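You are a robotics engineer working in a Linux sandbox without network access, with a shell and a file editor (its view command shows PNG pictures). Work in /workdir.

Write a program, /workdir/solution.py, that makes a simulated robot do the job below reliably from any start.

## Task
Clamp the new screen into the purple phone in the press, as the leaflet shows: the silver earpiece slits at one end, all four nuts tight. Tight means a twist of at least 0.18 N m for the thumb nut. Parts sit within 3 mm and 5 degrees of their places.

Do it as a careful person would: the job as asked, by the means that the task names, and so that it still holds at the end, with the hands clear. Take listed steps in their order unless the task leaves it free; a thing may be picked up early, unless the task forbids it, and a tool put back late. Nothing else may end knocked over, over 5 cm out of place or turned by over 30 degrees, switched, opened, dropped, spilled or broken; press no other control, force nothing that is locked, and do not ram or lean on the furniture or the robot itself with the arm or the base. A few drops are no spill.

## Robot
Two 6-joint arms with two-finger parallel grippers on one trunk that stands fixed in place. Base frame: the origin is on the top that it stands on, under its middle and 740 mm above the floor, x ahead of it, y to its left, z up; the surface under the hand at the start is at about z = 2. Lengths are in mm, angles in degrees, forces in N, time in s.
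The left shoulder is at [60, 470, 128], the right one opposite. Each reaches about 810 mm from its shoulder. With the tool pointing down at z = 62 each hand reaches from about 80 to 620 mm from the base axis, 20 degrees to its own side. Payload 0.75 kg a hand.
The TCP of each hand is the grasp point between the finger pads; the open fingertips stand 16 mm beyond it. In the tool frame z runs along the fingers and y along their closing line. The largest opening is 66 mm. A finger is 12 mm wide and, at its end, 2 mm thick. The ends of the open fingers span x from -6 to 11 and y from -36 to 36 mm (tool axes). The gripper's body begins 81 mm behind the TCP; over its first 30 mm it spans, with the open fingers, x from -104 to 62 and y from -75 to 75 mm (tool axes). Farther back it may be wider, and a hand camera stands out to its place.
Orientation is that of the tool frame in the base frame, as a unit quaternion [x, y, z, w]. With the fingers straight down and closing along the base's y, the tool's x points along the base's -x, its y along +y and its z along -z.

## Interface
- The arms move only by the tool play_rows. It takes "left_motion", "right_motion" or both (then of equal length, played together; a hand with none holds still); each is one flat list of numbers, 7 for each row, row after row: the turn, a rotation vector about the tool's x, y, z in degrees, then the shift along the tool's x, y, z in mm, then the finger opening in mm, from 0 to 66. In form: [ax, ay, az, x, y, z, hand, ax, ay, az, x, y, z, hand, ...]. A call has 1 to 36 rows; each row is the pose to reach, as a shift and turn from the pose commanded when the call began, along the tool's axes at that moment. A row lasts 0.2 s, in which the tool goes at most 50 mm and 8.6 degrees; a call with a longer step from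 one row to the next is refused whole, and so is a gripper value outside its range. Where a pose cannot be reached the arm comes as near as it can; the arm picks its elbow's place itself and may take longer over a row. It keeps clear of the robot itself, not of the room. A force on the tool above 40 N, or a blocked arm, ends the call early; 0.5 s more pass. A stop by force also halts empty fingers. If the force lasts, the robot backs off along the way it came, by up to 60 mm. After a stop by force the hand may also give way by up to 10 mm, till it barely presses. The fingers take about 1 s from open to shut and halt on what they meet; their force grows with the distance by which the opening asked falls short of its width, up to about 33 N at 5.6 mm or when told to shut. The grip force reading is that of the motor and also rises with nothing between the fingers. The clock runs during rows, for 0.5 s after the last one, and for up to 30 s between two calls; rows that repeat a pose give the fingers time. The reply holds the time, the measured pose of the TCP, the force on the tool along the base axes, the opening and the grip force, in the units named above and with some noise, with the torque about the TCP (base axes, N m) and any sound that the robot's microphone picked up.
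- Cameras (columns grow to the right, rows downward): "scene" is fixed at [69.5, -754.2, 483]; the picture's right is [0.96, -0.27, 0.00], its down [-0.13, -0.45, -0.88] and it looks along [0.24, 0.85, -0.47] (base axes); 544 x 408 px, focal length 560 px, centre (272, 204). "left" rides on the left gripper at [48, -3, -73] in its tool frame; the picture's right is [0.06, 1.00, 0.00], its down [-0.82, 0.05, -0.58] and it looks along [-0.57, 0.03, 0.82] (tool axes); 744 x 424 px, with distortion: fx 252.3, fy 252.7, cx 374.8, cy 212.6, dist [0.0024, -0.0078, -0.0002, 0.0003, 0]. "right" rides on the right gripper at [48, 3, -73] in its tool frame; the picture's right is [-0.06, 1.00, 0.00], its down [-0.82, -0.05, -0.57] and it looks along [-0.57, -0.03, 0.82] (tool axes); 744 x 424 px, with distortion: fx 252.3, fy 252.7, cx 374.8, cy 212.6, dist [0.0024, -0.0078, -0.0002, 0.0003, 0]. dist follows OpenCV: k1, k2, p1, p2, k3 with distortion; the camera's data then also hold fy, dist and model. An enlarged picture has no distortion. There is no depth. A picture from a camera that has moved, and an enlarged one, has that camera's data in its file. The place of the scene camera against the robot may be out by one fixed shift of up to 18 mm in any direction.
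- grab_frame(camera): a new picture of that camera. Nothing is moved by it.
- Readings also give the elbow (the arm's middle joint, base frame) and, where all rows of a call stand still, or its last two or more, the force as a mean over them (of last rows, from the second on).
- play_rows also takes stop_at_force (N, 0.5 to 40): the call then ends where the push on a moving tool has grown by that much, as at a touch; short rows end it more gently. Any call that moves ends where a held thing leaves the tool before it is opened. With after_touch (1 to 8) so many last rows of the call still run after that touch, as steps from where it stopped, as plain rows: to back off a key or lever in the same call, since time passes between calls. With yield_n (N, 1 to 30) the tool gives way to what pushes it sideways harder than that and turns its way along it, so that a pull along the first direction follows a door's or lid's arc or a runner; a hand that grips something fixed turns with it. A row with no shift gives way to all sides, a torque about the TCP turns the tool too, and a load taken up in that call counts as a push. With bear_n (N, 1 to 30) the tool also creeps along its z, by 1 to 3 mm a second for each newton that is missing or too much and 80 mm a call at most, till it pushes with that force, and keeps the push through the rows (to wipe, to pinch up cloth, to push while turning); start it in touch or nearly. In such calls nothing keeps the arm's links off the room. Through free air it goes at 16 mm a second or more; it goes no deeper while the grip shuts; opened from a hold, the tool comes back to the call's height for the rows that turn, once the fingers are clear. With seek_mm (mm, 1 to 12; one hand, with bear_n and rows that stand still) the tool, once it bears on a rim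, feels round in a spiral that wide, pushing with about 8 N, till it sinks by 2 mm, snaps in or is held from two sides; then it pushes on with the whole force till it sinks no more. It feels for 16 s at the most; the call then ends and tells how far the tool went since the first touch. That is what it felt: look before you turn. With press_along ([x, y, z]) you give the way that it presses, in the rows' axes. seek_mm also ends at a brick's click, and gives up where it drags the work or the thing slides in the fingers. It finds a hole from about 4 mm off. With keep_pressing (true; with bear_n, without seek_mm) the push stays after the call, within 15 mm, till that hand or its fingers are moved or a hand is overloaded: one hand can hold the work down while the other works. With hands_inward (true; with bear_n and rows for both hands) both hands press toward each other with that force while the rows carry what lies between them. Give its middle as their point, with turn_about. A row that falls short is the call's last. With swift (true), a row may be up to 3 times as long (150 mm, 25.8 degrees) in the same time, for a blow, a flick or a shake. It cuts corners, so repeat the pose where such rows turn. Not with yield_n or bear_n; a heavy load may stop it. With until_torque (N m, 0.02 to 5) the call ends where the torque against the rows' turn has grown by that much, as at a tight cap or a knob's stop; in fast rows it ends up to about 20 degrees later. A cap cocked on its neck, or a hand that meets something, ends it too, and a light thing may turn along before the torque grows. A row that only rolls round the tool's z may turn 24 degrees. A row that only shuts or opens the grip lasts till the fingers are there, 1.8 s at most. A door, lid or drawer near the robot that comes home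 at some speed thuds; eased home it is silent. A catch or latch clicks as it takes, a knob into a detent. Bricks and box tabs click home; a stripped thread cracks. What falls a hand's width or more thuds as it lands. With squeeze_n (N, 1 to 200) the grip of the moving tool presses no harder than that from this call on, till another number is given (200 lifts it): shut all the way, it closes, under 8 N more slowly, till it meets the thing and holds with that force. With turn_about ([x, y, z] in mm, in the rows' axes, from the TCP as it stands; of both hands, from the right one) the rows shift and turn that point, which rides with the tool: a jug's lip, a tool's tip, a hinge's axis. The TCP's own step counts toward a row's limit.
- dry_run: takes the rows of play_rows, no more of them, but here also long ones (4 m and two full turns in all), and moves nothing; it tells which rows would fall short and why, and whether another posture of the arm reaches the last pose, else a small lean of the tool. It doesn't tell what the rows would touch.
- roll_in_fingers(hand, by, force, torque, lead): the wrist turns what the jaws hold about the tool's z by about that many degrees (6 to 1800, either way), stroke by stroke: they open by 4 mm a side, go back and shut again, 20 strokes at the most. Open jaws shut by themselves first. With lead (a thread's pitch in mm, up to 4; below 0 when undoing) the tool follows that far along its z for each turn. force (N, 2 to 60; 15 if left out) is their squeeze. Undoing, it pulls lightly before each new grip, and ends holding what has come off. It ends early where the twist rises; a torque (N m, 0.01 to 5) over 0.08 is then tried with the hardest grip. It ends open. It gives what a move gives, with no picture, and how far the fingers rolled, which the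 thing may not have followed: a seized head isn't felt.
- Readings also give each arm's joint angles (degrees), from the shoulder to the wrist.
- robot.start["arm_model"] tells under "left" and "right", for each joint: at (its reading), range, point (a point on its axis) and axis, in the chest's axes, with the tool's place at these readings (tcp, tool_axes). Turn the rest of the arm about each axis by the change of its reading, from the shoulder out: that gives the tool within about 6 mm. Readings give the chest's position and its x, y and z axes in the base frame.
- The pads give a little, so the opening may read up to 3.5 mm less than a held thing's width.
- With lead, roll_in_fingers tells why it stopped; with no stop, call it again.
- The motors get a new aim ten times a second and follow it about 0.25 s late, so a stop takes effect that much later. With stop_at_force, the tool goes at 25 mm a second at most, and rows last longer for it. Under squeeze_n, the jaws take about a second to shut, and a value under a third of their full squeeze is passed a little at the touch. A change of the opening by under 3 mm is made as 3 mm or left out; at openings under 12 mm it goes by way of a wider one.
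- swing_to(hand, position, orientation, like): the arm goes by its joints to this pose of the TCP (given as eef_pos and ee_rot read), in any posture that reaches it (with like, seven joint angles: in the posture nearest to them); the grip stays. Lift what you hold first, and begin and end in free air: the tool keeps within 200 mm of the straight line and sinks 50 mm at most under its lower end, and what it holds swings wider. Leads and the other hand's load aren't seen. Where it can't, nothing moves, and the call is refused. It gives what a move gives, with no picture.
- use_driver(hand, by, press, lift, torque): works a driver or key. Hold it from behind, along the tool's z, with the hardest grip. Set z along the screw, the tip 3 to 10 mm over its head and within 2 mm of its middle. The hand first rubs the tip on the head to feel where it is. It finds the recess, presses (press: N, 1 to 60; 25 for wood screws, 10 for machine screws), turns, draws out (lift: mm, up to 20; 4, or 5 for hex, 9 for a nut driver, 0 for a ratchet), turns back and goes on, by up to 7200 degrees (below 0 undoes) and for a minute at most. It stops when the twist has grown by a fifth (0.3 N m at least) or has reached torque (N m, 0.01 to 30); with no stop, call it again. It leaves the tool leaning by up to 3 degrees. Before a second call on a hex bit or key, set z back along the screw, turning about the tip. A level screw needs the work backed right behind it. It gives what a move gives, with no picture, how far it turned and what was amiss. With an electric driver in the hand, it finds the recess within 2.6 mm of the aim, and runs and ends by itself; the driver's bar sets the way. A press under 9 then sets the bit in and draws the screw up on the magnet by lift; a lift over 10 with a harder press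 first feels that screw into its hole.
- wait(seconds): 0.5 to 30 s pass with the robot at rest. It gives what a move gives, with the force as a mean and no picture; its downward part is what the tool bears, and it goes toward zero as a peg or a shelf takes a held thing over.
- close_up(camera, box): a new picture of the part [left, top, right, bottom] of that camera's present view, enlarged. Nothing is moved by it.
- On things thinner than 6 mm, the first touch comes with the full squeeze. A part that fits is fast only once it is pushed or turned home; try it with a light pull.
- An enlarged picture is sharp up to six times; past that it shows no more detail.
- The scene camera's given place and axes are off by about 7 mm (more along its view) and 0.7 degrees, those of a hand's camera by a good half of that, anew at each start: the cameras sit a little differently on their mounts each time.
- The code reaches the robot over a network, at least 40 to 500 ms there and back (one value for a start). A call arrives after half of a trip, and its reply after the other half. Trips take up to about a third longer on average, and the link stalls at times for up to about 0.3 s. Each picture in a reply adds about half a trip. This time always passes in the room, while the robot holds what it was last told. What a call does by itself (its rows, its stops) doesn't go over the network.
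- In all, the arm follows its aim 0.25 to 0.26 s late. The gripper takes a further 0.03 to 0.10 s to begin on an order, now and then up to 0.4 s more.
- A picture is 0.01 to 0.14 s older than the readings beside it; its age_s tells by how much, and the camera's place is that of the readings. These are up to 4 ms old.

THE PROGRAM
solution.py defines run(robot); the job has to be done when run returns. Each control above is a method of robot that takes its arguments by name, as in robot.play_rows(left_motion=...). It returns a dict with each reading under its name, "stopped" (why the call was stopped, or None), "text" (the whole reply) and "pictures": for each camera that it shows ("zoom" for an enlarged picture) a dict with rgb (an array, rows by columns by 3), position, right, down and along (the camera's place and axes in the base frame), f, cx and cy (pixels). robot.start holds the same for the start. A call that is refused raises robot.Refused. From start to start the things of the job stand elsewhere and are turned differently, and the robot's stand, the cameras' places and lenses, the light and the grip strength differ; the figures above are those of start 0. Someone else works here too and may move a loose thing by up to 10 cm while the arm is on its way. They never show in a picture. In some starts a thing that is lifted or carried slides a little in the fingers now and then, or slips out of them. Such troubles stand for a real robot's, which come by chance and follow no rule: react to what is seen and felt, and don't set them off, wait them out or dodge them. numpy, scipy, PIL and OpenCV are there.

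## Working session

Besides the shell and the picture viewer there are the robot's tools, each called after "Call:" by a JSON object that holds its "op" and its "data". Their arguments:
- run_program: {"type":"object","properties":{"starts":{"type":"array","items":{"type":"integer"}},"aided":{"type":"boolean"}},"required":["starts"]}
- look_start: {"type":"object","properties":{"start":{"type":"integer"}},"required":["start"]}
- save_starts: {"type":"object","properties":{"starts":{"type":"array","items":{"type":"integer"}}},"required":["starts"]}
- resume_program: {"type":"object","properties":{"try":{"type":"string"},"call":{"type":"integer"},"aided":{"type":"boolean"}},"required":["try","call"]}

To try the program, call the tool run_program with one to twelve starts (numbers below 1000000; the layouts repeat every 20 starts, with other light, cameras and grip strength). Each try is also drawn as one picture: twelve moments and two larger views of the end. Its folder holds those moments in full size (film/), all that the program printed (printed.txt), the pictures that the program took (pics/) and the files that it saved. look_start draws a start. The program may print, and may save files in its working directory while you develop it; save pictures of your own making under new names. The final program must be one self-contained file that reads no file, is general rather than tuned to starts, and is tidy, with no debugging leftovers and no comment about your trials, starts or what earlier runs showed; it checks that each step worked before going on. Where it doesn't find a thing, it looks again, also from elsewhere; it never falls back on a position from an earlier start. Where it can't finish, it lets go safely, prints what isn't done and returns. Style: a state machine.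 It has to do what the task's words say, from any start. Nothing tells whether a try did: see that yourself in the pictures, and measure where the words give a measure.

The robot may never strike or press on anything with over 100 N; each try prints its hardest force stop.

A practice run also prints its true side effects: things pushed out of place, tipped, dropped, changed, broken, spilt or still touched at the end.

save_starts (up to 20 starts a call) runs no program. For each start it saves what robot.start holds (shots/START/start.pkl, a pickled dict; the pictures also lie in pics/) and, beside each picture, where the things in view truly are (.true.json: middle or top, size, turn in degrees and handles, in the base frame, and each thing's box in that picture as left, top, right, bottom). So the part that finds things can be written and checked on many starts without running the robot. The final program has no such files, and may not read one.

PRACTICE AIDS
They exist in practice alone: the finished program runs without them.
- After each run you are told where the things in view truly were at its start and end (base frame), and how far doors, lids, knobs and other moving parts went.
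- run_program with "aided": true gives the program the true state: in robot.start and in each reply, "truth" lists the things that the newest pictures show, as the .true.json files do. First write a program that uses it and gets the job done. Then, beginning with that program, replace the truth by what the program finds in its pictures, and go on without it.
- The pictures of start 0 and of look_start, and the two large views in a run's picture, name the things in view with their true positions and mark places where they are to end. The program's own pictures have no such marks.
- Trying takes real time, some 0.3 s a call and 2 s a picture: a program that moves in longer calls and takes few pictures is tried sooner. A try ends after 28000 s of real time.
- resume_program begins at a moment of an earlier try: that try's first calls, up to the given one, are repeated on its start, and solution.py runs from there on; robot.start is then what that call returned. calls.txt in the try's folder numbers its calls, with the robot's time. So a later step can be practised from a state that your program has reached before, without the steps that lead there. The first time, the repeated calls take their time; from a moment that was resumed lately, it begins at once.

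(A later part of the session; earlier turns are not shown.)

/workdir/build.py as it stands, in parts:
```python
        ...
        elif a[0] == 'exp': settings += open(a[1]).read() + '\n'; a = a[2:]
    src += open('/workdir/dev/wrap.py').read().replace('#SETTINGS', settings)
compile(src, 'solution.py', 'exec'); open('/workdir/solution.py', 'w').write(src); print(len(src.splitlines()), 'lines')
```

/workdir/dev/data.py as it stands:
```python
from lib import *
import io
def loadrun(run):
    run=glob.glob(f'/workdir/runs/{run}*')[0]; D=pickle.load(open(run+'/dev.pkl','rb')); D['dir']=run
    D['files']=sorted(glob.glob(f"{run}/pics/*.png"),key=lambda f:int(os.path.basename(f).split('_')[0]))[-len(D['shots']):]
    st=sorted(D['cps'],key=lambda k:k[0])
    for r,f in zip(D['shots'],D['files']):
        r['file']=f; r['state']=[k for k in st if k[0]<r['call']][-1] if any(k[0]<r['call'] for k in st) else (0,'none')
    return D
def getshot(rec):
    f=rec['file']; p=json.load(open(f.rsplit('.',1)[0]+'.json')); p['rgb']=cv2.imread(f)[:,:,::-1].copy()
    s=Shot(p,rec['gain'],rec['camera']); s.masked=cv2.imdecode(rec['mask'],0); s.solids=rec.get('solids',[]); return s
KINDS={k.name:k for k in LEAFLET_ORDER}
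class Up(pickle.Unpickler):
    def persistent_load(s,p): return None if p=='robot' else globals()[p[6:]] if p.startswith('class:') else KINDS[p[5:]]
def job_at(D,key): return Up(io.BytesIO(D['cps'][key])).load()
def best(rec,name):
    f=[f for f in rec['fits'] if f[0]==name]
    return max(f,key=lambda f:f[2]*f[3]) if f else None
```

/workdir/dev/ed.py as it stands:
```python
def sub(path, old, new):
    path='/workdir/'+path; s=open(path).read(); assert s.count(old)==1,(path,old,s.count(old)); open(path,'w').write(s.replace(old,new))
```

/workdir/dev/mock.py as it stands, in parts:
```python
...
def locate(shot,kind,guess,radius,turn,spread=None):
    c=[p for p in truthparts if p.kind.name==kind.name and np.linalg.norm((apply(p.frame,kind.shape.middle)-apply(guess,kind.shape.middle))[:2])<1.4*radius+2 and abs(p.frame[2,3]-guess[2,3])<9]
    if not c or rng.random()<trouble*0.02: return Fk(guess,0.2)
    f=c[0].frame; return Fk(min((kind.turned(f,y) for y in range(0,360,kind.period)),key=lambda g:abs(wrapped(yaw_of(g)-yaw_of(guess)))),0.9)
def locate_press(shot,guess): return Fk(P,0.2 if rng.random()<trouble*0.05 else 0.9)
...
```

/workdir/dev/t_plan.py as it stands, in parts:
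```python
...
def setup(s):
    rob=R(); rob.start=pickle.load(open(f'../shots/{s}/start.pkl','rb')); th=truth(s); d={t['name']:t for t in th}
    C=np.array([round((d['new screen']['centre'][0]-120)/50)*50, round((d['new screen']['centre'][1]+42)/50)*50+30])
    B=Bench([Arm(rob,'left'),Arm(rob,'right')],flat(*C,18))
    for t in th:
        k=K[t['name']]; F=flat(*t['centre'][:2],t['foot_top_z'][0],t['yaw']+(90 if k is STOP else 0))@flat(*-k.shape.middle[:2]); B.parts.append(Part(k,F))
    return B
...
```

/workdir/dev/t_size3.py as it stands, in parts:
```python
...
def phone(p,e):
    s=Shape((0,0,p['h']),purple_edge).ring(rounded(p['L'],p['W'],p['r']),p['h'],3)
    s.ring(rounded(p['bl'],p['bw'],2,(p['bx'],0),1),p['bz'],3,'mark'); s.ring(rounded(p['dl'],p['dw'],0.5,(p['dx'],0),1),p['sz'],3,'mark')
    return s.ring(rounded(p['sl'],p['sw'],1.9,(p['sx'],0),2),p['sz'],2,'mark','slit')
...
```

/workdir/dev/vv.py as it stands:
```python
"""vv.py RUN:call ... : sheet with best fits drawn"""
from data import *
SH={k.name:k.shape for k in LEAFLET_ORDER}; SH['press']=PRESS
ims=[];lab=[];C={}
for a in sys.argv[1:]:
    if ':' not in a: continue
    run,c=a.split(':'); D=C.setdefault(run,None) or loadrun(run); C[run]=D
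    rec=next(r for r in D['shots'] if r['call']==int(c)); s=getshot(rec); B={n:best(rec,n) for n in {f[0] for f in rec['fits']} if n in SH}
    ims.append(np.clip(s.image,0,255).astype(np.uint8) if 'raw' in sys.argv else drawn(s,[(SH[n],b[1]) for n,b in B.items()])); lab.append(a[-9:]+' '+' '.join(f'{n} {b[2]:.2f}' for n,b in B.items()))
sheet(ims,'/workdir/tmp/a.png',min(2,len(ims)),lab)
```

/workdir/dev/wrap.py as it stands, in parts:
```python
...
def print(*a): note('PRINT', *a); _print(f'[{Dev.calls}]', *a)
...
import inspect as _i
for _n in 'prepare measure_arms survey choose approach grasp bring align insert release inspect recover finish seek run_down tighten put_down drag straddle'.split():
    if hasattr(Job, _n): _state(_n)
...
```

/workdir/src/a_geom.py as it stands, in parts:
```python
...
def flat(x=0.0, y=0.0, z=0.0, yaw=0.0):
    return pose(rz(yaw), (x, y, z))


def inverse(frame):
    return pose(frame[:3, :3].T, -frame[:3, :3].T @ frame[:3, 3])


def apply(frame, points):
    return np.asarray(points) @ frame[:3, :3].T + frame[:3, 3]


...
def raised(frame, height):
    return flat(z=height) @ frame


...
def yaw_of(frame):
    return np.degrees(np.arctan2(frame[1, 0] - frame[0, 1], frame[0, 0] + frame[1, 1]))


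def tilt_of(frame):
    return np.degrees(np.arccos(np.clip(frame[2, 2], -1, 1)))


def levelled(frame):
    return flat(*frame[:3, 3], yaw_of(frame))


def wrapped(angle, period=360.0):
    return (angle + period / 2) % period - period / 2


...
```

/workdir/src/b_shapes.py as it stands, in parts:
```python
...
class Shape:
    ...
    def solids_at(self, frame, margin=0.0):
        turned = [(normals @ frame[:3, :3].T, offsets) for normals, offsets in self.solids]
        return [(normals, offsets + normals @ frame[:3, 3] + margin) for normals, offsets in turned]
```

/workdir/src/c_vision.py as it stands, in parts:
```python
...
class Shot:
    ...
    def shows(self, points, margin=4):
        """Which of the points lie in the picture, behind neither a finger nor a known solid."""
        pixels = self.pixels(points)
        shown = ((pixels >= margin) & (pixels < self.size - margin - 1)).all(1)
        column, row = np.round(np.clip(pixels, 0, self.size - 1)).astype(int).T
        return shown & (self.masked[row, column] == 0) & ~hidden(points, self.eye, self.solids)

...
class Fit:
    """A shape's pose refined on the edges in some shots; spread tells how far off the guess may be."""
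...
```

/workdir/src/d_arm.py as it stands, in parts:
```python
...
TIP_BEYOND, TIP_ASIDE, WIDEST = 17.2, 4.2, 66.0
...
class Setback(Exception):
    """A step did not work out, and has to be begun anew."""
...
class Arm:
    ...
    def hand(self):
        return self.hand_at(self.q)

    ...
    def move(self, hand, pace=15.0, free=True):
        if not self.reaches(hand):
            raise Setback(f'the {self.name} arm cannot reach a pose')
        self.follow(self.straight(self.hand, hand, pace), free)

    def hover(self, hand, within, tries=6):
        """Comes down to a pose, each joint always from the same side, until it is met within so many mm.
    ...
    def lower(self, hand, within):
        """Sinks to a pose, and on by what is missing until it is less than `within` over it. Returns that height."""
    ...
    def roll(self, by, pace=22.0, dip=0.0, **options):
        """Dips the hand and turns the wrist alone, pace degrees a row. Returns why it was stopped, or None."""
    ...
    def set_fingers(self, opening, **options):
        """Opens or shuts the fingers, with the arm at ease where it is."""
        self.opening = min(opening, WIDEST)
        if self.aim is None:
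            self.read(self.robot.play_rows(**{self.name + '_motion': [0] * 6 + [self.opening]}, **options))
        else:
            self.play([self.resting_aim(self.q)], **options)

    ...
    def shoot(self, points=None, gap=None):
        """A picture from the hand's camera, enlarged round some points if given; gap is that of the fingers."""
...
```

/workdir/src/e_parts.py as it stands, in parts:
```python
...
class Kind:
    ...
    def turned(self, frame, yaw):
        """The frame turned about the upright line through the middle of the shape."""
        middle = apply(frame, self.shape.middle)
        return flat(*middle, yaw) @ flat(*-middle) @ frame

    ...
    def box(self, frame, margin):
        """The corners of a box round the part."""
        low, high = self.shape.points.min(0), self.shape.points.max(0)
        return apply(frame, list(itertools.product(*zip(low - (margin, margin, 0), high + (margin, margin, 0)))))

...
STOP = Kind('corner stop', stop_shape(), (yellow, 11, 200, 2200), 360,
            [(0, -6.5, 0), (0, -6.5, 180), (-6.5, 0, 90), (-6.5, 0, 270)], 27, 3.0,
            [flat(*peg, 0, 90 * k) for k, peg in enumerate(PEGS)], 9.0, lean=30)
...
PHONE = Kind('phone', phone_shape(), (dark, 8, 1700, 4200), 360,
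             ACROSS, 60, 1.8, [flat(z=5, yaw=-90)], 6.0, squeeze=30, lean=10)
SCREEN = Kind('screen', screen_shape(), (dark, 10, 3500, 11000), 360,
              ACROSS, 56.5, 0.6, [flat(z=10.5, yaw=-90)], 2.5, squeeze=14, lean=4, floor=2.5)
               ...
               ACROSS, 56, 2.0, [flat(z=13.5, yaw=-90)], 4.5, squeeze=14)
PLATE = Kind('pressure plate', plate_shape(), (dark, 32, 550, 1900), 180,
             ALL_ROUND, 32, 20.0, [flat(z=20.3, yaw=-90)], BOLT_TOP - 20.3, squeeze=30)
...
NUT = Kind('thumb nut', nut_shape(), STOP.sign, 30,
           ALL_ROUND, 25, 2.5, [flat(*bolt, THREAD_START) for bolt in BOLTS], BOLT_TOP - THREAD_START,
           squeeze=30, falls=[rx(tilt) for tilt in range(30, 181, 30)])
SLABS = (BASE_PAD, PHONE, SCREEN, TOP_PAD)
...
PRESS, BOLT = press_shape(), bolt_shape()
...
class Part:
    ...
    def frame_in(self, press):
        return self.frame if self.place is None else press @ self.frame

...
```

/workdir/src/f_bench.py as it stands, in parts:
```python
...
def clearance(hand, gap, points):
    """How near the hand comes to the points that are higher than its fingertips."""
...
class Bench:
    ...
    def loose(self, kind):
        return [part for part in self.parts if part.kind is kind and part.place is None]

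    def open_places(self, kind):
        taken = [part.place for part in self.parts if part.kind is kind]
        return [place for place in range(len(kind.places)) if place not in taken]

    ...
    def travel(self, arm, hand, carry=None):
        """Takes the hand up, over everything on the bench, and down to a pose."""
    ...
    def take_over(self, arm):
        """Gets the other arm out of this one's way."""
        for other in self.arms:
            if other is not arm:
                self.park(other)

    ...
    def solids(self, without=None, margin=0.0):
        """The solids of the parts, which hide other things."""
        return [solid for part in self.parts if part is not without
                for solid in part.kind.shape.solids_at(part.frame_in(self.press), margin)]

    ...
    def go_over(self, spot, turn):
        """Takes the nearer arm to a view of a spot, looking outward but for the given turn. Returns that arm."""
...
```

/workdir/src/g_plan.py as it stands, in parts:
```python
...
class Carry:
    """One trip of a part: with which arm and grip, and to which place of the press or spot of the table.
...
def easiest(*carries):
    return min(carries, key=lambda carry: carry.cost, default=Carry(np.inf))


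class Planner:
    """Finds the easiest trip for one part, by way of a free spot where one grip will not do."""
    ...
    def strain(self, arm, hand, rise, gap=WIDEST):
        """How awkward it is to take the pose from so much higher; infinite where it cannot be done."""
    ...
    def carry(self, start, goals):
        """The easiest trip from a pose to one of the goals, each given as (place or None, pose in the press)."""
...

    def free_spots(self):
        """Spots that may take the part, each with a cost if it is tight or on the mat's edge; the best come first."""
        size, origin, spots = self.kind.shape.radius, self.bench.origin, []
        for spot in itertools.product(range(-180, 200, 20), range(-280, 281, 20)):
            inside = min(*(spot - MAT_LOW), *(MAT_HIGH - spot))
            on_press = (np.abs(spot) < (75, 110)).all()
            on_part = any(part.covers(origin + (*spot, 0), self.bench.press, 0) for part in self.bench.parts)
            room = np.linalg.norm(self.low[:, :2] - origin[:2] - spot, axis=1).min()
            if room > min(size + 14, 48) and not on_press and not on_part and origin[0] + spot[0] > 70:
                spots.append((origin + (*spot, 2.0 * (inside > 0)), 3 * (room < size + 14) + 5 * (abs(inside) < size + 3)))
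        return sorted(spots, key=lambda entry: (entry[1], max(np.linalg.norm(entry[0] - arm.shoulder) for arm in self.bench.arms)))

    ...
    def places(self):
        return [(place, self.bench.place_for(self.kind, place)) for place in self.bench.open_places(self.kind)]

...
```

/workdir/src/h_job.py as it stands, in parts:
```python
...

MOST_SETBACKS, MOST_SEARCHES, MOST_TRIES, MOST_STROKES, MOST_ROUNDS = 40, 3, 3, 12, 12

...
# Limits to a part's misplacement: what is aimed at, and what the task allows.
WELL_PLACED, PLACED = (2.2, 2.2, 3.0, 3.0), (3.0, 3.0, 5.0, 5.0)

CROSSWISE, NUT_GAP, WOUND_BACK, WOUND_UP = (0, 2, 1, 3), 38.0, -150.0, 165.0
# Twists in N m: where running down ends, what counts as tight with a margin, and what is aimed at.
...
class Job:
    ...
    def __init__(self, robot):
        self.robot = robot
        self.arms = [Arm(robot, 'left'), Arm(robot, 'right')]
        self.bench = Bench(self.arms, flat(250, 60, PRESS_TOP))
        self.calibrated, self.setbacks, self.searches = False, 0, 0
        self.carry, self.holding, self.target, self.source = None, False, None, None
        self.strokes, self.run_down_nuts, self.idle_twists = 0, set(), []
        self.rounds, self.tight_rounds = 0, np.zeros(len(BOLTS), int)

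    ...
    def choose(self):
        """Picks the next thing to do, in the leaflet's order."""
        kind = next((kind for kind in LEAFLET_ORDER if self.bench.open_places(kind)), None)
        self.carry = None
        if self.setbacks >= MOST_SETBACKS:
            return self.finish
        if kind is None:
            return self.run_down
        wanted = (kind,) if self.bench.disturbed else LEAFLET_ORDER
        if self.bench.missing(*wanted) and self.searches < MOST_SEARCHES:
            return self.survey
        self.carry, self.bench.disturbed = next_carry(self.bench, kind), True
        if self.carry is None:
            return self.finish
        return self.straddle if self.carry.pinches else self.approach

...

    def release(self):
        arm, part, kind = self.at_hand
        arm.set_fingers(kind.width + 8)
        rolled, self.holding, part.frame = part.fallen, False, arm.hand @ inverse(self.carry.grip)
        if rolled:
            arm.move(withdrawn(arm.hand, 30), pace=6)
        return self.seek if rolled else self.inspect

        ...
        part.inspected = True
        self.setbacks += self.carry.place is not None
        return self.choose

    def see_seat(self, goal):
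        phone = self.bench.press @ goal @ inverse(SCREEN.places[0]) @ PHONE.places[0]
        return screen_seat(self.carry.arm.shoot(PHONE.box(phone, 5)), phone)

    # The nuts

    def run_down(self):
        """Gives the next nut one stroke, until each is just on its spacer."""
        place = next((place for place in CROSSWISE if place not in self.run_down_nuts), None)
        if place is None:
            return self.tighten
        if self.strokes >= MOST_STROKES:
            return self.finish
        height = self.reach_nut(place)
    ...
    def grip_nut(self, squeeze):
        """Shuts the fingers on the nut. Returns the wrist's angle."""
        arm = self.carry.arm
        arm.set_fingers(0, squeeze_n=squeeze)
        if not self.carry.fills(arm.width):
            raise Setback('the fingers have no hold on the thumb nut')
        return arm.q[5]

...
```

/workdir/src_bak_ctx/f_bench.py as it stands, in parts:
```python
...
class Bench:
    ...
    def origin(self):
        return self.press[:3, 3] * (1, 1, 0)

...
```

```bash
cd /workdir; awk -F'[][ ]' '$2+0>=224 && $2+0<=242' runs/053_start101/notes.txt | cut -c1-210; echo; awk -F'[][ ]' '$2+0>=272 && $2+0<=310' runs/053_start97/notes.txt | cut -c1-210
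```

```text
[224 435]   fingers (0,) {'squeeze_n': 14} w 55.9 grip 13.2
[225 438]   move r 4 to [311.4 -37.8  27.3] dq [ 0.  -1.4 -1.5  0.   2.9 -0. ] miss [-0.26  0.13  0.06 -0.36 -0.37 -1.42] F [0.4, 1.9, -0.9] w 55.9
[225 438] STATE bring
[226 441]   move r 11 to [198.7  34.2  45.5] dq [14.9  3.5 -9.4  0.1  5.7 15.1] miss [-0.06 -0.04 -0.04  1.29  0.37  0.14] F [2.0, 7.7, 0.2] w 55.9
[226 441] STATE align
[227 441]   locate screen q0.82 n75 [198.92  32.5   45.49] gap [0.47 0.38 0.12 0.25 1.27 0.35] tilt 0.5
[228 441]   press q0.99 n68 [ 0.06  0.11 -0.08  0.66 -0.06  0.01] sd [0.07 0.09 0.1 ]
[229 445]   hover 1 miss [-0.03 -0.07  0.08 -0.05 -0.06  0.72] trim [ 0.07  0.16 -0.    0.09  0.01 -0.04] F [0.8, 0.0, 2.0]
[230 445]   locate screen q0.88 n71 [197.82  27.75  34.76] gap [ 0.83 -0.17  0.29 -0.2  -2.99  0.53] tilt 0.9
[231 445]   press q0.99 n78 [ 0.18  0.07 -0.02 -0.04 -0.11  0.42] sd [0.06 0.06 0.08]
[235 454]   hover 4 miss [-0.02 -0.14 -0.22  0.13 -0.52 -0.72] trim [ 0.05  0.26 -0.46  0.08  0.47 -0.15] F [1.7, 2.0, 2.3]
[235 454] STATE insert
[236 455]   sink z 29.9 miss [-0.09 -0.02 -0.12 -0.12 -0.21  1.27] F [-1.4, -8.8, 2.2] w 55.9
[236 455]   MIS insert screen [0.24 2.92 0.09 0.12] [-0.13 -0.21  2.92]
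[236 455] STATE release
[237 457]   fingers (64.5,) {} w 65.0 grip 0.9
[237 457] STATE inspect
[238 460]   move r 6 to [198.6  34.4  76.9] dq [ 0.1 -2.  -5.3  0.   7.3 -0.1] miss [ 0.09 -0.05 -0.07 -0.1  -0.22 -0.15] F [0.8, 3.7, -0.4] w 65.0
[239 461]   move r 1 to [198.1  20.4  75.5] dq [-0.4 -3.5  6.1 -0.  -2.6 -0.3] miss [ 0.09 -0.01 -0.03 -0.35  0.99 -1.68] F [2.7, 9.8, -0.6] w 65.0
[240 461]   locate screen q0.80 n112 [196.17  30.39  31.86] gap [-0.26 -0.33  1.23 -2.5   0.44  0.14] tilt 0.3
[241 461]   press q0.94 n117 [ 0.11  0.1   0.01 -0.2   0.13  0.15] sd [0.07 0.1  0.15]
[241 461]   MIS inspect screen [1.7  3.21 0.47 1.08] [-1.65 -0.39  3.21]
[242 461]   SEATED (np.True_, array([-1.86,  1.94]))
[242 461] STATE choose
[242 461] STATE approach top pad right place 0 cost 2.4 lean 0 shift None at [-3.  0.]

[275 398]   hover 4 miss [ 0.32 -0.03 -0.28 -0.44  0.75  1.27] trim [ 0.27  0.31 -0.23 -0.12 -0.28  0.  ] F [-1.0, 0.8, 5.5]
[276 398]   locate screen q0.77 n83 [297.47  76.75  34.75] gap [ 0.05  0.    0.03 -0.04 -0.11 -0.05] tilt 0.4
[277 398]   press q0.99 n80 [-0.01  0.08  0.07 -0.25  0.02  0.23] sd [0.06 0.07 0.07]
[282 406]   hover 5 miss [ 0.04 -0.03  0.04 -0.2  -0.05  0.68] trim [ 0.19  0.41 -0.28 -0.19 -0.11 -0.03] F [-0.2, -1.2, 7.1]
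[282 406] STATE insert
[283 407]   sink z 29.7 miss [ 0.04 -0.03  0.04 -0.2  -0.05  1.37] F [-1.9, 0.6, 8.5] w 55.9
[283 407]   MIS insert screen [0.22 5.58 0.05 0.04] [-0.2  -0.05  5.58]
[283 407] STATE release
[284 408]   fingers (64.5,) {} w 64.3 grip 0.1
[284 408] STATE inspect
[285 410]   move l 6 to [293.4  71.6  76.6] dq [-0.  -3.3 -4.2  0.1  7.4 -0.3] miss [-0.05  0.1  -0.05 -0.5  -1.13 -0.38] F [0.7, -1.2, -0.5] w 64.9
[286 412]   move l 1 to [293.8  85.5  75.1] dq [ 1.  -2.2  3.7 -0.1 -1.4  1.1] miss [ 0.04  0.06  0.08  0.26 -1.01 -0.51] F [2.0, -3.4, -0.4] w 64.9
[287 412]   locate screen q0.73 n102 [298.72  78.87  33.15] gap [ 0.22  1.72 -0.52  4.78  4.08 -1.1 ] tilt 2.1
[288 412]   press q0.98 n120 [-0.06  0.04  0.01  0.09  0.09  0.18] sd [0.08 0.11 0.14]
[288 412]   MIS inspect screen [2.78 4.47 2.03 0.75] [0.89 2.63 4.47]
[289 412]   SEATED (False, array([2.04, 2.34]))
[289 412] PRINT The screen does not sit well.
[289 412] STATE drag
[290 416]   move l 14 to [302.5  77.1  49.4] dq [ -1.    6.   -4.1   2.7   1.1 -46.4] miss [0.28 0.14 0.14 0.9  1.27 1.3 ] F [-3.5, 5.2, -1.5] w 64.9
[291 417]   fingers (0,) {} w 34.9 grip 0.1
[292 419]   hover 1 miss [ 0.1   0.25  0.3   1.17 -0.44 -0.86] trim [ 0.04  0.04  0.21 -0.03 -0.42  0.03] F [-0.2, -0.4, 2.0]
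[293 420]   sink z 34.1 miss [ 0.01  0.2   0.3   0.69  0.2  -1.25] F [0.9, -0.3, 2.8] w 0.0
[294 421]   sink z 32.6 miss [ 0.09  0.25  0.3   0.38  0.51 -0.46] F [2.2, -2.2, 5.2] w 0.0
[295 421]   sink z 31.1 miss [0.01 0.2  0.3  0.39 0.39 0.95] F [2.3, -3.4, 8.7] w 0.0
[296 422]   sink z 29.6 miss [-0.16  0.1   0.3   0.53  0.25  2.35] F [1.6, -2.5, 10.3] w 0.0
[297 423]   sink z 28.1 miss [-0.16  0.1   0.3   0.63  0.05  3.85] F [-0.7, 0.8, 11.7] w 0.0
[298 424]   sink z 28.1 miss [-0.25  0.05  0.2  -0.99 -2.41  4.05] F [-0.8, -2.8, 13.3] w 0.0
[299 425]   sink z 28.1 miss [-0.76 -0.27  0.1  -2.6  -4.91  4.17] F [1.4, -5.9, 11.7] w 0.0
[300 425]   sink z 28.1 miss [-0.81 -0.19 -0.26 -4.24 -7.32  4.17] F [1.6, -5.6, 11.7] w 0.0
[301 426]   sink z 28.1 miss [-0.97 -0.3  -0.36 -4.91 -8.29  2.97] F [1.7, -7.6, 10.5] w 0.0
[302 427]   sink z 28.1 miss [-1.06 -0.35 -0.47 -5.68 -9.18  2.97] F [1.9, -7.4, 9.0] w 0.0
[303 428]   sink z 28.1 miss [-1.1  -0.27 -0.42 -6.45 -9.89  2.98] F [0.1, -6.3, 9.1] w 0.0
[304 430]   move l 4 to [302.7  79.7  45.7] dq [-0.  -1.1 -1.2 -0.   2.4 -0. ] miss [ 0.31  0.08 -0.13 -0.84  2.17 -0.34] F [-0.7, 1.0, -1.0] w 0.0
[305 430]   fingers (64.5,) {} w 44.5 grip 1.0
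[305 430] STATE inspect
[306 432]   move l 4 to [301.7  81.3  76.6] dq [-0.  -2.  -3.  -0.   5.1 -0. ] miss [ 0.18  0.1   0.01 -0.64  1.44 -0.41] F [-0.1, 0.9, -0.5] w 64.4
[307 433]   move l 2 to [291.3  92.5  76.9] dq [-0.4 -2.7  4.3  0.  -1.6 -0.4] miss [-0.14  0.03  0.03 -0.05  0.22  0.38] F [1.9, -1.7, -0.4] w 64.4
[308 433]   locate screen q0.83 n102 [297.66  78.46  30.91] gap [-0.29 -3.16 -0.32 -3.1  -2.75 -2.24] tilt 1.1
[309 433]   press q0.96 n108 [ 0.03  0.06 -0.03 -0.3  -0.06  0.15] sd [0.07 0.09 0.17]
[309 433]   MIS inspect screen [2.3  2.26 1.16 1.04] [0.13 2.29 2.26]
[310 433]   SEATED (np.True_, array([ 1.54, -1.9 ]))
[310 433] STATE choose
[310 433] STATE approach top pad right place 0 cost 7.2 lean 10 shift None at [-2.95  0.  ]
```

```bash
cd /workdir/dev; python3 vv.py 053_start101:231 053_start101:241 053_start97:289 053_start97:310 raw
```

```text
(no output)
```

View /workdir/tmp/a.png

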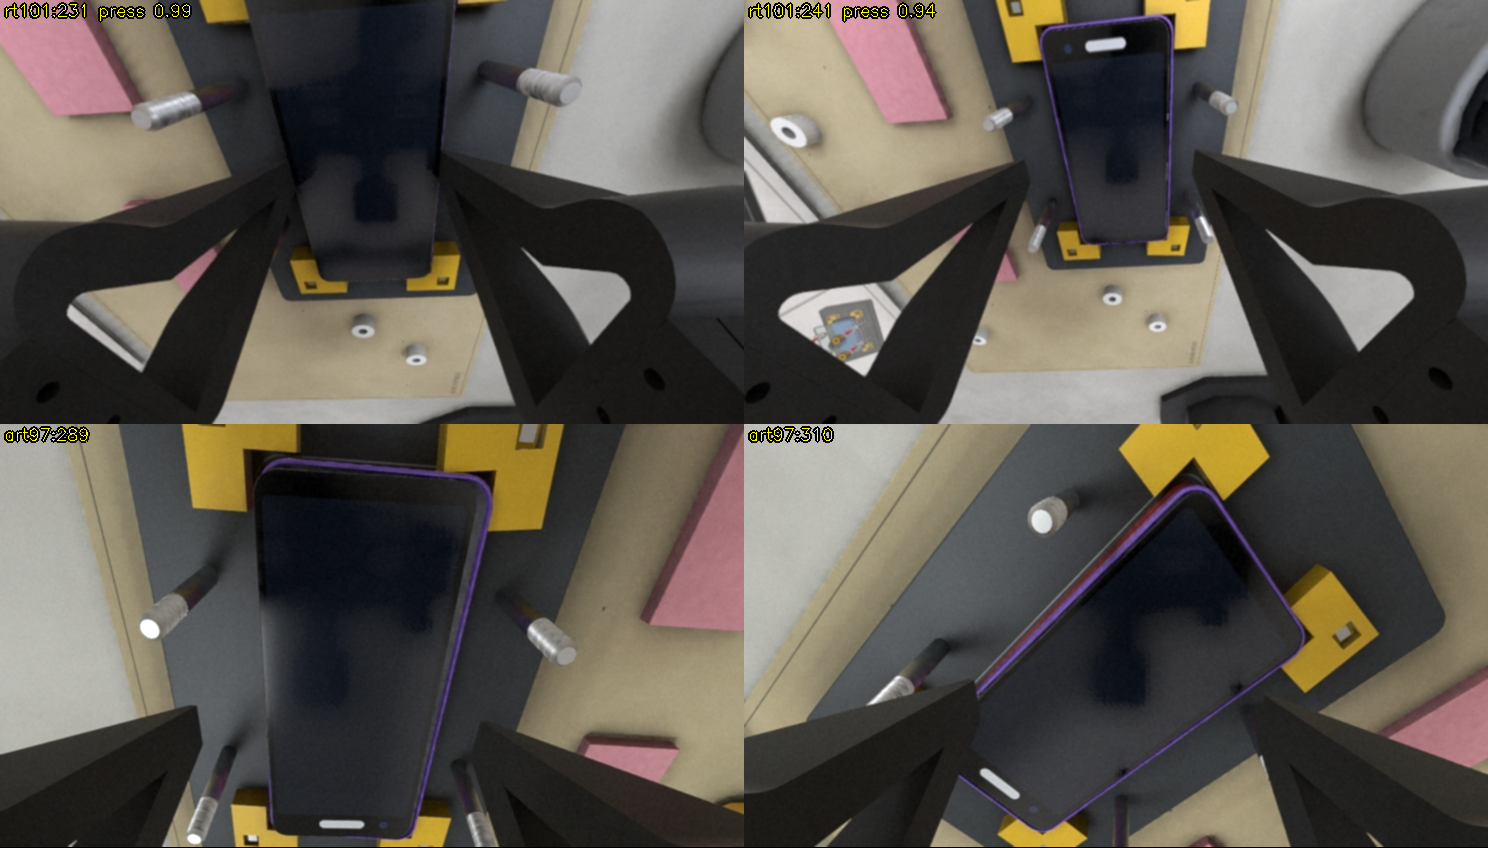

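```bash
cd /workdir/dev; cat > t_stops2.py <<'E'
"""per run: the stops' yaw after each stage"""
from data import *
for run in sys.argv[1:]:
    D=loadrun(run); rows={}
    for r in D['shots']:
        if r['state'][1]!='inspect' or not best(r,'press'): continue
        job=job_at(D,r['state']); B=job.bench; kind=job.carry.part.kind
        if B.open_places(STOP) or kind is NUT and len(B.open_places(NUT))>1: continue
        p=best(r,'press')
        if p[2]<0.5: continue
        press=p[1]; s=getshot(r); out=[]
        s.solids=[so for q in B.parts if q.kind is not STOP and q.place is not None for so in q.kind.shape.solids_at(q.frame_in(press))]
        for k in range(4):
            g=press@STOP.places[k]
            if s.shows(apply(g,STOP.shape.points[STOP.shape.group=='top'])).mean()<0.5: out.append(np.nan); continue
            f=max((Fit([s],STOP.shape,g@flat(yaw=y),(0.3,0.3,5,1.5,1.5,0.5),reaches=(6,4,2)) for y in (-4,0,4)),key=lambda f:f.merit)
            out.append(wrapped(yaw_of(inverse(g)@f.frame)) if f.quality>0.7 else np.nan)
        rows.setdefault(kind.name,[]).append(out)
    def fmt(o): return ' '.join('.' if np.isnan(v) else f'{v:.0f}'.replace('-0','0') for v in o)
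    import warnings; warnings.simplefilter('ignore')
    txt=' | '.join(n[:4]+' '+(' / '.join(fmt(o) for o in v) if n not in ('spacer','thumb nut') else fmt(np.nanmedian(v,0))) for n,v in rows.items() if n not in('pressure plate','thumb nut'))
    mx=np.nanmax(np.abs(np.nanmedian(rows.get('spacer',[[0]]),0)))
    print(run[-3:].strip('t'),f'{mx:.1f}',txt if mx>1.7 else '',flush=True)
E
(python3 t_stops2.py $(ls ../runs | grep -E '^(042|038)') > ../tmp/s1.txt 2>&1 & python3 t_stops2.py $(ls ../runs | grep -E '^(045|053)') > ../tmp/s2.txt 2>&1; wait); cat ../tmp/s1.txt ../tmp/s2.txt | awk 'NF>2{print; next}{printf "%s:%s ", $1,$2}' | cut -c1-330
```

```text
46:0.0 61:0.3 62:0.6 63:0.0 64 3.9 base . . 0 0 | phon 2 -1 0 -1 | scre 4 . 0 -1 | top  4 -1 . . | spac 4 0 0 -2
65:1.0 66:0.6 67:0.4 68:1.0 69:0.5 70:0.6 71:1.6 72:0.7 85:0.2 86:0.5 87:1.0 88:0.3 89:1.2 90:0.5 91:0.2 92:0.7 93 4.4 base 0 0 0 0 | phon 0 0 0 0 | scre 0 0 0 0 / -1 5 0 0 | top  -1 4 . 0 | spac -1 4 0 0
94:1.5 95:0.6 96:0.6 100:1.2 101 4.1 base 0 0 0 0 | phon 0 0 0 0 | scre 0 -4 1 0 | top  0 -4 0 0 | spac 0 -4 0 1
102:0.6 103:0.8 104:0.7 105:0.4 106 2.8 base 0 -1 0 0 | phon 1 -1 0 -1 | scre 3 -1 -1 0 | top  3 0 . 0 | spac 3 0 -1 0
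107:0.5 108 1.7 base 0 -1 -1 -1 | phon 0 -1 -1 -1 | scre 1 -1 0 -1 | top  0 0 0 -1 | spac 1 0 0 -2
97 4.7 base 0 0 0 -1 | phon 0 0 0 -1 | scre 6 0 -1 -1 / 5 0 . 0 | top  4 0 . . | spac 5 0 -1 1
98:0.6 99:0.6 
```

```bash
cd /workdir/dev; cat > t_rel.py <<'E'
"""the screen's release in each run"""
from data import *
for run in sys.argv[1:]:
    D=loadrun(run); keys=sorted(D['cps'],key=lambda k:k[0]); log={e[0]:e for e in D['log']}
    for key in keys:
        if key[1]!='release': continue
        job=job_at(D,key)
        if job.carry.part.kind is not SCREEN or job.carry.place is None: continue
        arm=job.carry.arm; B=job.bench; c=key[0]; j2=job_at(D,next(k for k in keys if k[0]>c and k[1]=='inspect')); a2=j2.carry.arm
        press=job.target@inverse(job.carry.goal@job.carry.grip); phone=next(p for p in B.parts if p.kind is PHONE).frame
        tips=apply(inverse(press),apply(arm.hand,[(TIP_ASIDE,28,0),(TIP_ASIDE,-28,0)])); tips=tips[np.argsort(tips[:,0])]
        moved=press[:3,:3].T@(a2.hand[:3,3]-arm.hand[:3,3])
        sh=[r for r in D['shots'] if r['call']>c][:3]; pr=next((best(r,'press')[1] for r in sh if best(r,'press')),None); r=next((r for r in sh if 'phone' in r),None)
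        if r is None: continue
        rim=r['fits'][0][1]; d=(inverse(pr)@rim)[:2,3]-phone[:2,3]
        print(run[-3:].strip('t').rjust(3),arm.name[0],'gripz %5.1f'%job.carry.grip[2,3],'tips',tips[:,2].round(1),'x %.1f'%(tips[:,0].mean()-phone[0,3]),'mv',moved.round(1),'F',log[c][3][arm.name+'_force'][2],'phone x %.1f'%phone[0,3],'d',d.round(1),'lens',(arm.lens[:3,3]-(48,-3*arm.side,-90.2)).round(1),'*'*int(abs(d[0])*2),flush=True)
E
(python3 t_rel.py $(ls ../runs | grep -E '^(042|045_start8)') > ../tmp/s1.txt 2>&1 & python3 t_rel.py $(ls ../runs | grep -E '^(045_start9|053)') > ../tmp/s2.txt 2>&1; wait); cat ../tmp/s1.txt ../tmp/s2.txt | tr -s ' ' | cut -c1-170
```

```text
 61 r gripz -1.1 tips [12.9 13.1] x 0.1 mv [ 1.6 -0.3 0.1] F 3.8 phone x 0.7 d [-0.3 -0.4] lens [-2.4 2.5 2.4] 
 62 r gripz -0.6 tips [12.4 12.2] x -0.1 mv [ 1.5 -2.2 0.2] F 3.2 phone x 0.1 d [-0.3 -0.5] lens [1. 0.7 6.1] 
 64 l gripz -1.0 tips [12. 12.2] x -0.1 mv [-1.6 -0.8 0.1] F 4.7 phone x 1.3 d [0.5 0.4] lens [-2.4 5.4 11.6] *
 65 r gripz -1.2 tips [12. 12.4] x 0.1 mv [-2.8 -0.8 -0. ] F 3.2 phone x 0.1 d [0.1 0. ] lens [-5. -0.8 6.3] 
 66 l gripz 1.0 tips [12.1 11.7] x 1.9 mv [ 0.4 -0.8 -0.2] F 2.5 phone x 0.1 d [0.4 0.2] lens [ 1.4 0.9 -2.7] 
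 67 l gripz 0.6 tips [12.7 13. ] x -0.2 mv [ 3.1 -0.1 0.4] F 7.6 phone x 0.1 d [-0.3 0.4] lens [ 5. -0.1 -6. ] 
 68 r gripz 0.5 tips [12.6 12.5] x -0.1 mv [ 2.7 -1.7 1.4] F 6.1 phone x 0.6 d [-0.3 -0.5] lens [-1.8 -1.3 4.4] 
 69 r gripz 0.3 tips [12.7 12.7] x -0.1 mv [ 2.5 -1.7 0.5] F 5.9 phone x 0.2 d [-0.3 -0.2] lens [-3.9 -3.8 6.5] 
 70 l gripz 0.6 tips [12.5 12.5] x -0.1 mv [ 0.9 0.1 -0.1] F 7.5 phone x 0.5 d [-0.1 0.5] lens [ 2. -2.2 0.4] 
 71 l gripz 0.2 tips [12.4 13.3] x -0.1 mv [0.6 1.2 0.1] F 4.8 phone x -0.1 d [-0.9 0.4] lens [ 4. -1.2 -3.6] *
 72 r gripz 0.5 tips [13.1 13.2] x -0.0 mv [-2.7 0.4 0. ] F 6.0 phone x 0.4 d [ 0.1 -0.1] lens [-3.3 5.4 5.5] 
 85 r gripz 1.1 tips [12.8 12.8] x 0.1 mv [0.3 0.5 2.7] F 4.3 phone x -0.2 d [-0.1 -0.2] lens [-4.5 -3. -0.8] 
 86 l gripz -0.3 tips [13.2 13.2] x 0.1 mv [1.6 2.6 0. ] F 5.2 phone x 0.6 d [-0.2 0.5] lens [-1.6 -3.3 -0.8] 
 87 l gripz 0.3 tips [12.5 12.9] x -0.1 mv [-0. -0.2 0.4] F 8.3 phone x 1.0 d [-0.2 0.5] lens [ 0.9 -3.2 -0.9] 
 88 r gripz 0.0 tips [12.1 12.2] x 0.1 mv [ 2.7 -2.2 1. ] F 3.4 phone x -0.2 d [-0.3 -0.4] lens [-4.9 -1.2 3.6] 
 89 r gripz -0.6 tips [12.7 12.7] x -0.5 mv [-2.3 -0.8 0.4] F 4.4 phone x 1.0 d [-0.1 -0.2] lens [ 5. 0.3 -0.9] 
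 90 l gripz -1.4 tips [12.8 12.8] x 0.1 mv [2.2 0.4 0.1] F 7.2 phone x -0.1 d [-0.3 0.4] lens [ 8.9 -2.3 -4.2] 
 91 l gripz -1.1 tips [12.6 12.4] x 0.6 mv [0.2 1.4 0.1] F 6.7 phone x 0.8 d [-0.1 0.3] lens [-3.8 -1.3 -0. ] 
 92 r gripz 0.4 tips [12.4 12.9] x -0.3 mv [ 1.9 -0.7 -0.4] F 2.3 phone x 0.5 d [-0.3 -0.4] lens [-3.8 1.6 3.9] 
 94 l gripz -0.3 tips [13. 12.9] x 0.1 mv [1.4 0.5 0.2] F 6.9 phone x 0.4 d [-1.1 0.1] lens [ 2. -4. 2.3] **
 95 l gripz 1.3 tips [12.7 12.9] x 0.1 mv [ 0.3 -0.5 0. ] F 6.8 phone x -0.6 d [ 0.5 -0.5] lens [ 5.7 -0.7 -3. ] 
 96 r gripz -0.5 tips [12.5 12.5] x -0.1 mv [ 3.4 -0.3 0.3] F 8.6 phone x 0.7 d [-0.2 -0.3] lens [ 0.5 -0.8 -0.5] 
100 r gripz 0.5 tips [13.1 13.2] x -0.1 mv [-0.9 0.7 1. ] F 5.3 phone x 0.0 d [ 0.6 -0.4] lens [-6.4 -0.4 3.9] *
101 r gripz -0.6 tips [12.8 13. ] x -0.2 mv [ 0.8 -0.5 -0.1] F 2.2 phone x 0.3 d [-1.5 0.2] lens [-2.6 3.1 -0.4] **
102 r gripz -0.3 tips [12.6 12.6] x -0.4 mv [-0.1 -1. -2.1] F 2.7 phone x -0.4 d [-0.2 -0.3] lens [ 7.2 -1.4 -5.8] 
103 l gripz -0.9 tips [12.6 12.6] x 0.3 mv [ 2.7 -0.1 0.1] F 7.1 phone x -0.3 d [-0.5 0.4] lens [-1.3 -2.2 5.3] *
104 l gripz 0.1 tips [12.7 12.9] x 0.3 mv [-0.9 -1. -0.1] F 5.0 phone x -0.2 d [-0. 0.9] lens [-3.3 3.2 1.3] 
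105 r gripz 0.6 tips [12.4 12.5] x -0.6 mv [2.8 0. 0. ] F 3.3 phone x 0.7 d [-0.2 -0.4] lens [-0.3 0. -1.9] 
106 l gripz -0.6 tips [13.6 13.3] x 0.3 mv [-3.1 -0.9 0.1] F 6.2 phone x 1.2 d [0.3 0.2] lens [ 2.9 0.9 -3. ] 
107 l gripz 0.8 tips [12.5 12.9] x -0.4 mv [0.9 0.4 0. ] F 4.6 phone x 0.8 d [-0.1 0.5] lens [-3.4 0.9 -1.3] 
108 r gripz 0.3 tips [13.1 13.2] x -0.3 mv [-0.8 0.3 -0.4] F 4.0 phone x 1.0 d [-0.2 -0.3] lens [ 3.3 -0. -1.5] 
 97 l gripz -3.2 tips [12.7 12.5] x -0.2 mv [-3.6 -1.3 -0.1] F 8.5 phone x 0.7 d [1.2 0. ] lens [ 2.7 0.6 -1.2] **
 98 l gripz 0.6 tips [13.3 12.9] x 0.6 mv [-1.2 0. -0.4] F 4.7 phone x -0.2 d [0.2 0.3] lens [ 1.3 -1.5 -1.3] 
 99 r gripz 0.1 tips [13. 13.3] x -0.5 mv [ 2.9 -0.4 -0.2] F 6.3 phone x 0.7 d [-0.4 -0.3] lens [-7. 0.2 11.8] 
```

```bash
cd /workdir; for s in $(seq 97 108); do echo -n "$s:$(grep '  NUT' runs/053_start$s/notes.txt | tail -1 | sed 's/.*round //') "; done; echo; grep TWIST runs/053_start97/notes.txt | tail -8 | cut -c1-120; cd dev; python3 - <<'E'
from ed import sub
sub('src/h_job.py',"""MOST_SETBACKS, MOST_SEARCHES, MOST_TRIES, MOST_STROKES, MOST_ROUNDS = 40, 3, 3, 12, 12""","""MOST_SETBACKS, MOST_SEARCHES, MOST_TRIES, MOST_STROKES, MOST_ROUNDS = 40, 3, 3, 12, 18""")
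sub('src/h_job.py',"""WELL_PLACED, PLACED = (2.2, 2.2, 3.0, 3.0), (3.0, 3.0, 5.0, 5.0)
""","""WELL_PLACED, PLACED = (2.2, 2.2, 3.0, 3.0), (3.0, 3.0, 5.0, 5.0)
MOST_STOP_TURN = 3.8
""")
sub('src/h_job.py',"""        self.calibrated, self.setbacks, self.searches = False, 0, 0
""","""        self.calibrated, self.stops_checked, self.setbacks, self.searches = False, False, 0, 0
""")
sub('src/h_job.py',"""            return self.run_down
        wanted =""","""            return self.run_down
        if kind is PLATE and not self.stops_checked:
            return self.check_stops
        wanted =""")
sub('src/h_job.py',"""    def release(self):
        arm, part, kind = self.at_hand
        arm.set_fingers(kind.width + 8)
""","""    def release(self):
        \"\"\"Lets the part go. Round the screen the fingers barely open, lest they drag the phone by its rim.\"\"\"
        arm, part, kind = self.at_hand
        arm.set_fingers(kind.width + (3 if kind is SCREEN else 8))
""")
sub('src/h_job.py',"""    # The nuts
""","""    # The corner stops, which what went in between them may have turned on their pegs

    def check_stops(self):
        bench = self.bench
        shot = bench.go_over(bench.press[:3, 3], 0).shoot(apply(bench.press, PRESS.points))
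        shot.solids = bench.solids(margin=1)
        press = locate_press(shot, bench.press)
        for stop in (part for part in bench.parts if part.kind is STOP and part.place is not None):
            shot.solids, goal = bench.solids(without=stop), STOP.places[stop.place]
            fit = locate(shot, STOP, press.frame @ goal, 2, 6, (0.3, 0.3, 6, 2, 2, 0.5))
            turn = yaw_of(inverse(press.frame @ goal) @ fit.frame)
            if min(press.quality, fit.quality) > 0.6 and abs(turn) > MOST_STOP_TURN and stop.tries < MOST_TRIES:
                print(f'A {STOP.name} has been turned.')
                stop.frame, stop.tries = goal @ flat(yaw=turn), stop.tries + 1
                self.carry = Planner(bench, stop).grip_in_place()
                if np.isfinite(self.carry.cost):
                    return self.square_stop
        self.stops_checked = True
        return self.choose

    def square_stop(self):
        \"\"\"Takes a stop as it stands on its peg, and turns it back with the wrist.\"\"\"
        bench, (arm, stop, _) = self.bench, self.at_hand
        frame, goal = stop.frame_in(bench.press), STOP.places[stop.place]
        bench.take_over(arm)
        arm.opening = self.carry.gap
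        bench.travel(arm, raised(frame @ self.carry.grip, 30))
        shot = arm.shoot(STOP.box(frame, 10))
        shot.solids = bench.solids(without=stop)
        fit = locate(shot, STOP, frame, 6, 0)
        if fit.quality < 0.5:
            raise Setback(f'the {STOP.name} is not seen from near by')
        hand = levelled(fit.frame) @ self.carry.grip
        arm.hover(raised(hand, STOP.height + 2), 1.0, tries=4)
        if arm.lower(hand, 1.5) > 3.5:
            raise Setback(f'the fingers did not get down beside the {STOP.name}')
        arm.set_fingers(0, squeeze_n=STOP.squeeze)
        arm.roll(yaw_of(inverse(goal) @ stop.frame), pace=2)
        arm.set_fingers(self.carry.gap)
        arm.move(raised(arm.hand, 30), pace=6)
        stop.frame, self.carry = goal, None
        return self.check_stops

    # The nuts
""")
sub('src/g_plan.py',"""    def free_spots(self):""","""    def grip_in_place(self):
        \"\"\"The easiest grip on a part that sits in the press, set off sideways from what lies next to it.\"\"\"
        frame = self.part.frame_in(self.bench.press)
        grips = [(grip @ flat(x=aside), oddness) for grip, oddness in self.kind.grips for aside in (-4, 4)]
        return easiest(*(Carry(oddness + self.strain(arm, frame @ grip, 30), arm, self.part, grip)
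                         for arm in self.bench.arms for grip, oddness in grips))

    def free_spots(self):""")
E
cat > t_sq.py <<'E'
from t_plan import *
for s in range(20):
    B=setup(s); out=[]
    for k in (STOP,*SLABS):
        for i,p in enumerate(B.loose(k)): p.place,p.frame=i,k.places[i]
    for p in B.parts:
        if p.kind is STOP:
            for t in (5,-5):
                p.frame=STOP.places[p.place]@flat(yaw=t); P=Planner(B,p); c=P.grip_in_place()
                out.append('NONE' if c.arm is None or not np.isfinite(c.cost) else f"{c.arm.name[0]}{c.cost:.0f}/{180-tilt_of(c.grip):.0f}c{clearance(p.frame_in(B.press)@c.grip,39,P.obstacles):.1f}({apply(c.grip,(TIP_ASIDE,0,0))[0]:.0f},{apply(c.grip,(TIP_ASIDE,0,0))[1]:.0f})")
            p.frame=STOP.places[p.place]
    if s in (0,1,3,4,7,17) or 'NONE' in out: print(s,B.origin[:2],' '.join(out))
E
python3 t_sq.py
```

```text
97:6 98:5 99:7 100:5 101:6 102:5 103:6 104:6 105:5 106:5 107:5 108:5 
[1025 1561]   TWIST 0.38 friction 0.08 [33, 46, -7]
[1035 1574]   TWIST 0.35 friction 0.08 [17, 3, 33, 43, -6]
[1044 1586]   TWIST 0.24 friction 0.08 [32, 25, -6]
[1053 1599]   TWIST 0.35 friction 0.08 [29, 43]
[1064 1613]   TWIST 0.31 friction 0.08 [30, 23, 11, 30, 39, -8]
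[1070 1621]   TWIST 0.37 friction 0.08 [45]
[1076 1629]   TWIST 0.27 friction 0.08 [35]
[1084 1641]   TWIST 0.29 friction 0.08 [37]
0 [250.  30.] l8/4c1.2(-6,3) l1/0c4.6(-6,3) l1/4c4.7(5,-7) l7/4c1.2(3,-6) l7/0c0.6(-6,3) l1/0c4.6(-6,3) r1/0c4.6(3,-6) r9/20c1.6(5,-7)
1 [200.  30.] l9/20c1.6(-6,5) l1/4c4.7(-6,5) l1/4c4.7(5,-7) l9/20c1.6(5,-7) l7/4c1.2(-6,3) l1/0c4.6(-6,3) l1/0c4.6(3,-6) l7/0c0.6(3,-6)
3 [250. 130.] l7/4c1.2(-6,3) l1/0c4.6(-6,3) l1/4c4.7(5,-7) l7/4c1.2(3,-6) l7/4c1.2(-6,3) l1/0c4.6(-6,3) l1/0c4.6(3,-6) l7/4c1.2(3,-6)
4 [200.  80.] l8/10c1.3(-6,3) l1/0c4.6(-6,3) l1/4c4.7(5,-7) l8/10c1.3(3,-6) l7/4c1.2(-6,3) l1/0c4.6(-6,3) l1/0c4.6(3,-6) l7/4c1.2(3,-6)
7 [200. 130.] l7/4c1.2(-6,3) l1/0c4.6(-6,3) l1/4c4.7(5,-7) l7/4c1.2(3,-6) l7/4c1.2(-6,3) l1/0c4.6(-6,3) l1/0c4.6(3,-6) l7/4c1.2(3,-6)
17 [300.  80.] l7/4c1.2(-6,3) l1/0c4.6(-6,3) l1/4c4.7(5,-7) l7/4c1.2(3,-6) l7/4c1.2(-6,3) l1/0c4.6(-6,3) l1/0c4.6(3,-6) l7/0c0.6(3,-6)
```

```bash
cd /workdir/dev; python3 - <<'E'
from ed import sub
sub('src/g_plan.py',"for aside in (-4, 4)]","for aside in (-5.5, 3.5)]")
sub('dev/wrap.py',"put_down drag straddle'","put_down drag straddle check_stops square_stop'")
E
python3 t_sq.py | head -2; cd ..; for s in 97 101 106; do grep -n -E "STATE (release|choose)" runs/053_start$s/notes.txt | awk -F'[][ ]' '$2+0>225 && $2+0<345 {printf "%s:%s ", $2,$6}'; grep "MIS insert screen" runs/053_start$s/notes.txt | cut -c1-12; done; grep "MIS insert screen" runs/045_start93/notes.txt runs/042_start64/notes.txt | cut -c1-70
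python3 build.py resume 053_start97 338 choose resume 053_start101 263 choose set "Job.stops_checked=False; STOP_AT=lambda job,name: name=='approach' and job.carry.part.kind is PLATE"
```

```text
0 [250.  30.] l6/10c2.8(-6,4) l1/0c6.0(-6,4) l2/4c4.3(5,-7) l6/4c2.2(4,-6) l5/0c1.7(-6,4) l0/0c6.0(-6,4) r1/0c6.0(4,-6) r7/10c2.8(4,-6)
1 [200.  30.] l8/20c2.9(-6,4) l1/0c6.0(-6,4) l2/4c4.3(5,-7) l7/10c2.8(4,-6) l5/0c1.7(-6,4) l0/0c6.0(-6,4) l1/0c6.0(4,-6) l5/0c1.7(4,-6)
229:release 234:choose 254:release 259:choose 283:release 310:choose 333:release 338:choose [283 407]   
236:release 242:choose 258:release 263:choose 283:release 287:choose 309:release 313:choose 333:release 337:choose [236 455]   
247:release 252:choose 294:release 300:choose 324:release 329:choose [272 406]   
[285 420]   
[294 428]   
runs/042_start64/notes.txt:[262 390]   MIS insert screen [0.64 2.97 0.
runs/042_start64/notes.txt:[271 398]   MIS insert screen [0.36 2.62 0.
/workdir/runs/053_start97 (338, 'choose')
/workdir/runs/053_start101 (263, 'choose')
2109 lines
```

Call:
{"op": "resume_program", "data": {"try": "053_start97", "call": 338}}

```text
start 97: the program ran to its end; ended at 510 s after 15 calls; force stops 0; side effects: none; picture: runs/054_start97/film.png
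truly, at the start (base frame, mm): corner stop middle [484.0, 215.0, 8.0], turned -2.0 degrees; corner stop middle [242.0, 369.0, 8.0], turned -23.0 degrees; corner stop middle [352.0, 400.0, 7.0], turned 165.0 degrees; corner stop middle [265.0, 221.0, 8.0], turned 148.0 degrees; base pad middle [418.0, 157.0, 12.0], turned -93.0 degrees; glued phone body middle [405.0, 302.0, 6.0], turned -90.0 degrees; new screen middle [420.0, 8.0, 10.0], turned -90.0 degrees; top pad middle [344.0, -140.0, 6.0], turned -88.0 degrees; pressure plate middle [213.0, -124.0, 20.0], turned 58.0 degrees; nylon spacer middle [535.0, 378.0, 5.0], turned -37.0 degrees; nylon spacer middle [290.0, 326.0, 7.0], turned 54.0 degrees; nylon spacer middle [493.0, 382.0, 7.0], turned -73.0 degrees; nylon spacer middle [291.0, 371.0, 7.0], turned -90.0 degrees; thumb nut middle [493.0, 115.0, 9.0], turned 127.0 degrees; thumb nut middle [485.0, 16.0, 9.0], turned -157.0 degrees; thumb nut middle [485.0, -46.0, 9.0], turned -82.0 degrees
truly, at the end (base frame, mm): corner stop middle [331.0, 144.0, 24.0], turned 1.0 degrees; corner stop middle [332.0, 15.0, 24.0], turned -90.0 degrees; corner stop middle [269.0, 144.0, 24.0], turned 90.0 degrees; corner stop middle [269.0, 16.0, 24.0], turned 179.0 degrees; base pad middle [301.0, 79.0, 21.0], turned -90.0 degrees; glued phone body middle [301.0, 79.0, 27.0], turned -90.0 degrees; new screen middle [301.0, 80.0, 30.0], turned -90.0 degrees; top pad middle [300.0, 78.0, 35.0], turned -89.0 degrees; pressure plate middle [213.0, -124.0, 20.0], turned 58.0 degrees; nylon spacer middle [535.0, 378.0, 5.0], turned -37.0 degrees; nylon spacer middle [290.0, 326.0, 7.0], turned 54.0 degrees; nylon spacer middle [493.0, 382.0, 7.0], turned -73.0 degrees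; nylon spacer middle [291.0, 371.0, 7.0], turned -90.0 degrees; thumb nut middle [493.0, 115.0, 9.0], turned 127.0 degrees; thumb nut middle [485.0, 16.0, 9.0], turned -157.0 degrees; thumb nut middle [485.0, -46.0, 9.0], turned -82.0 degrees
[341] A corner stop has been turned.
calls 353 sim 510 real 64 cpu 2
```

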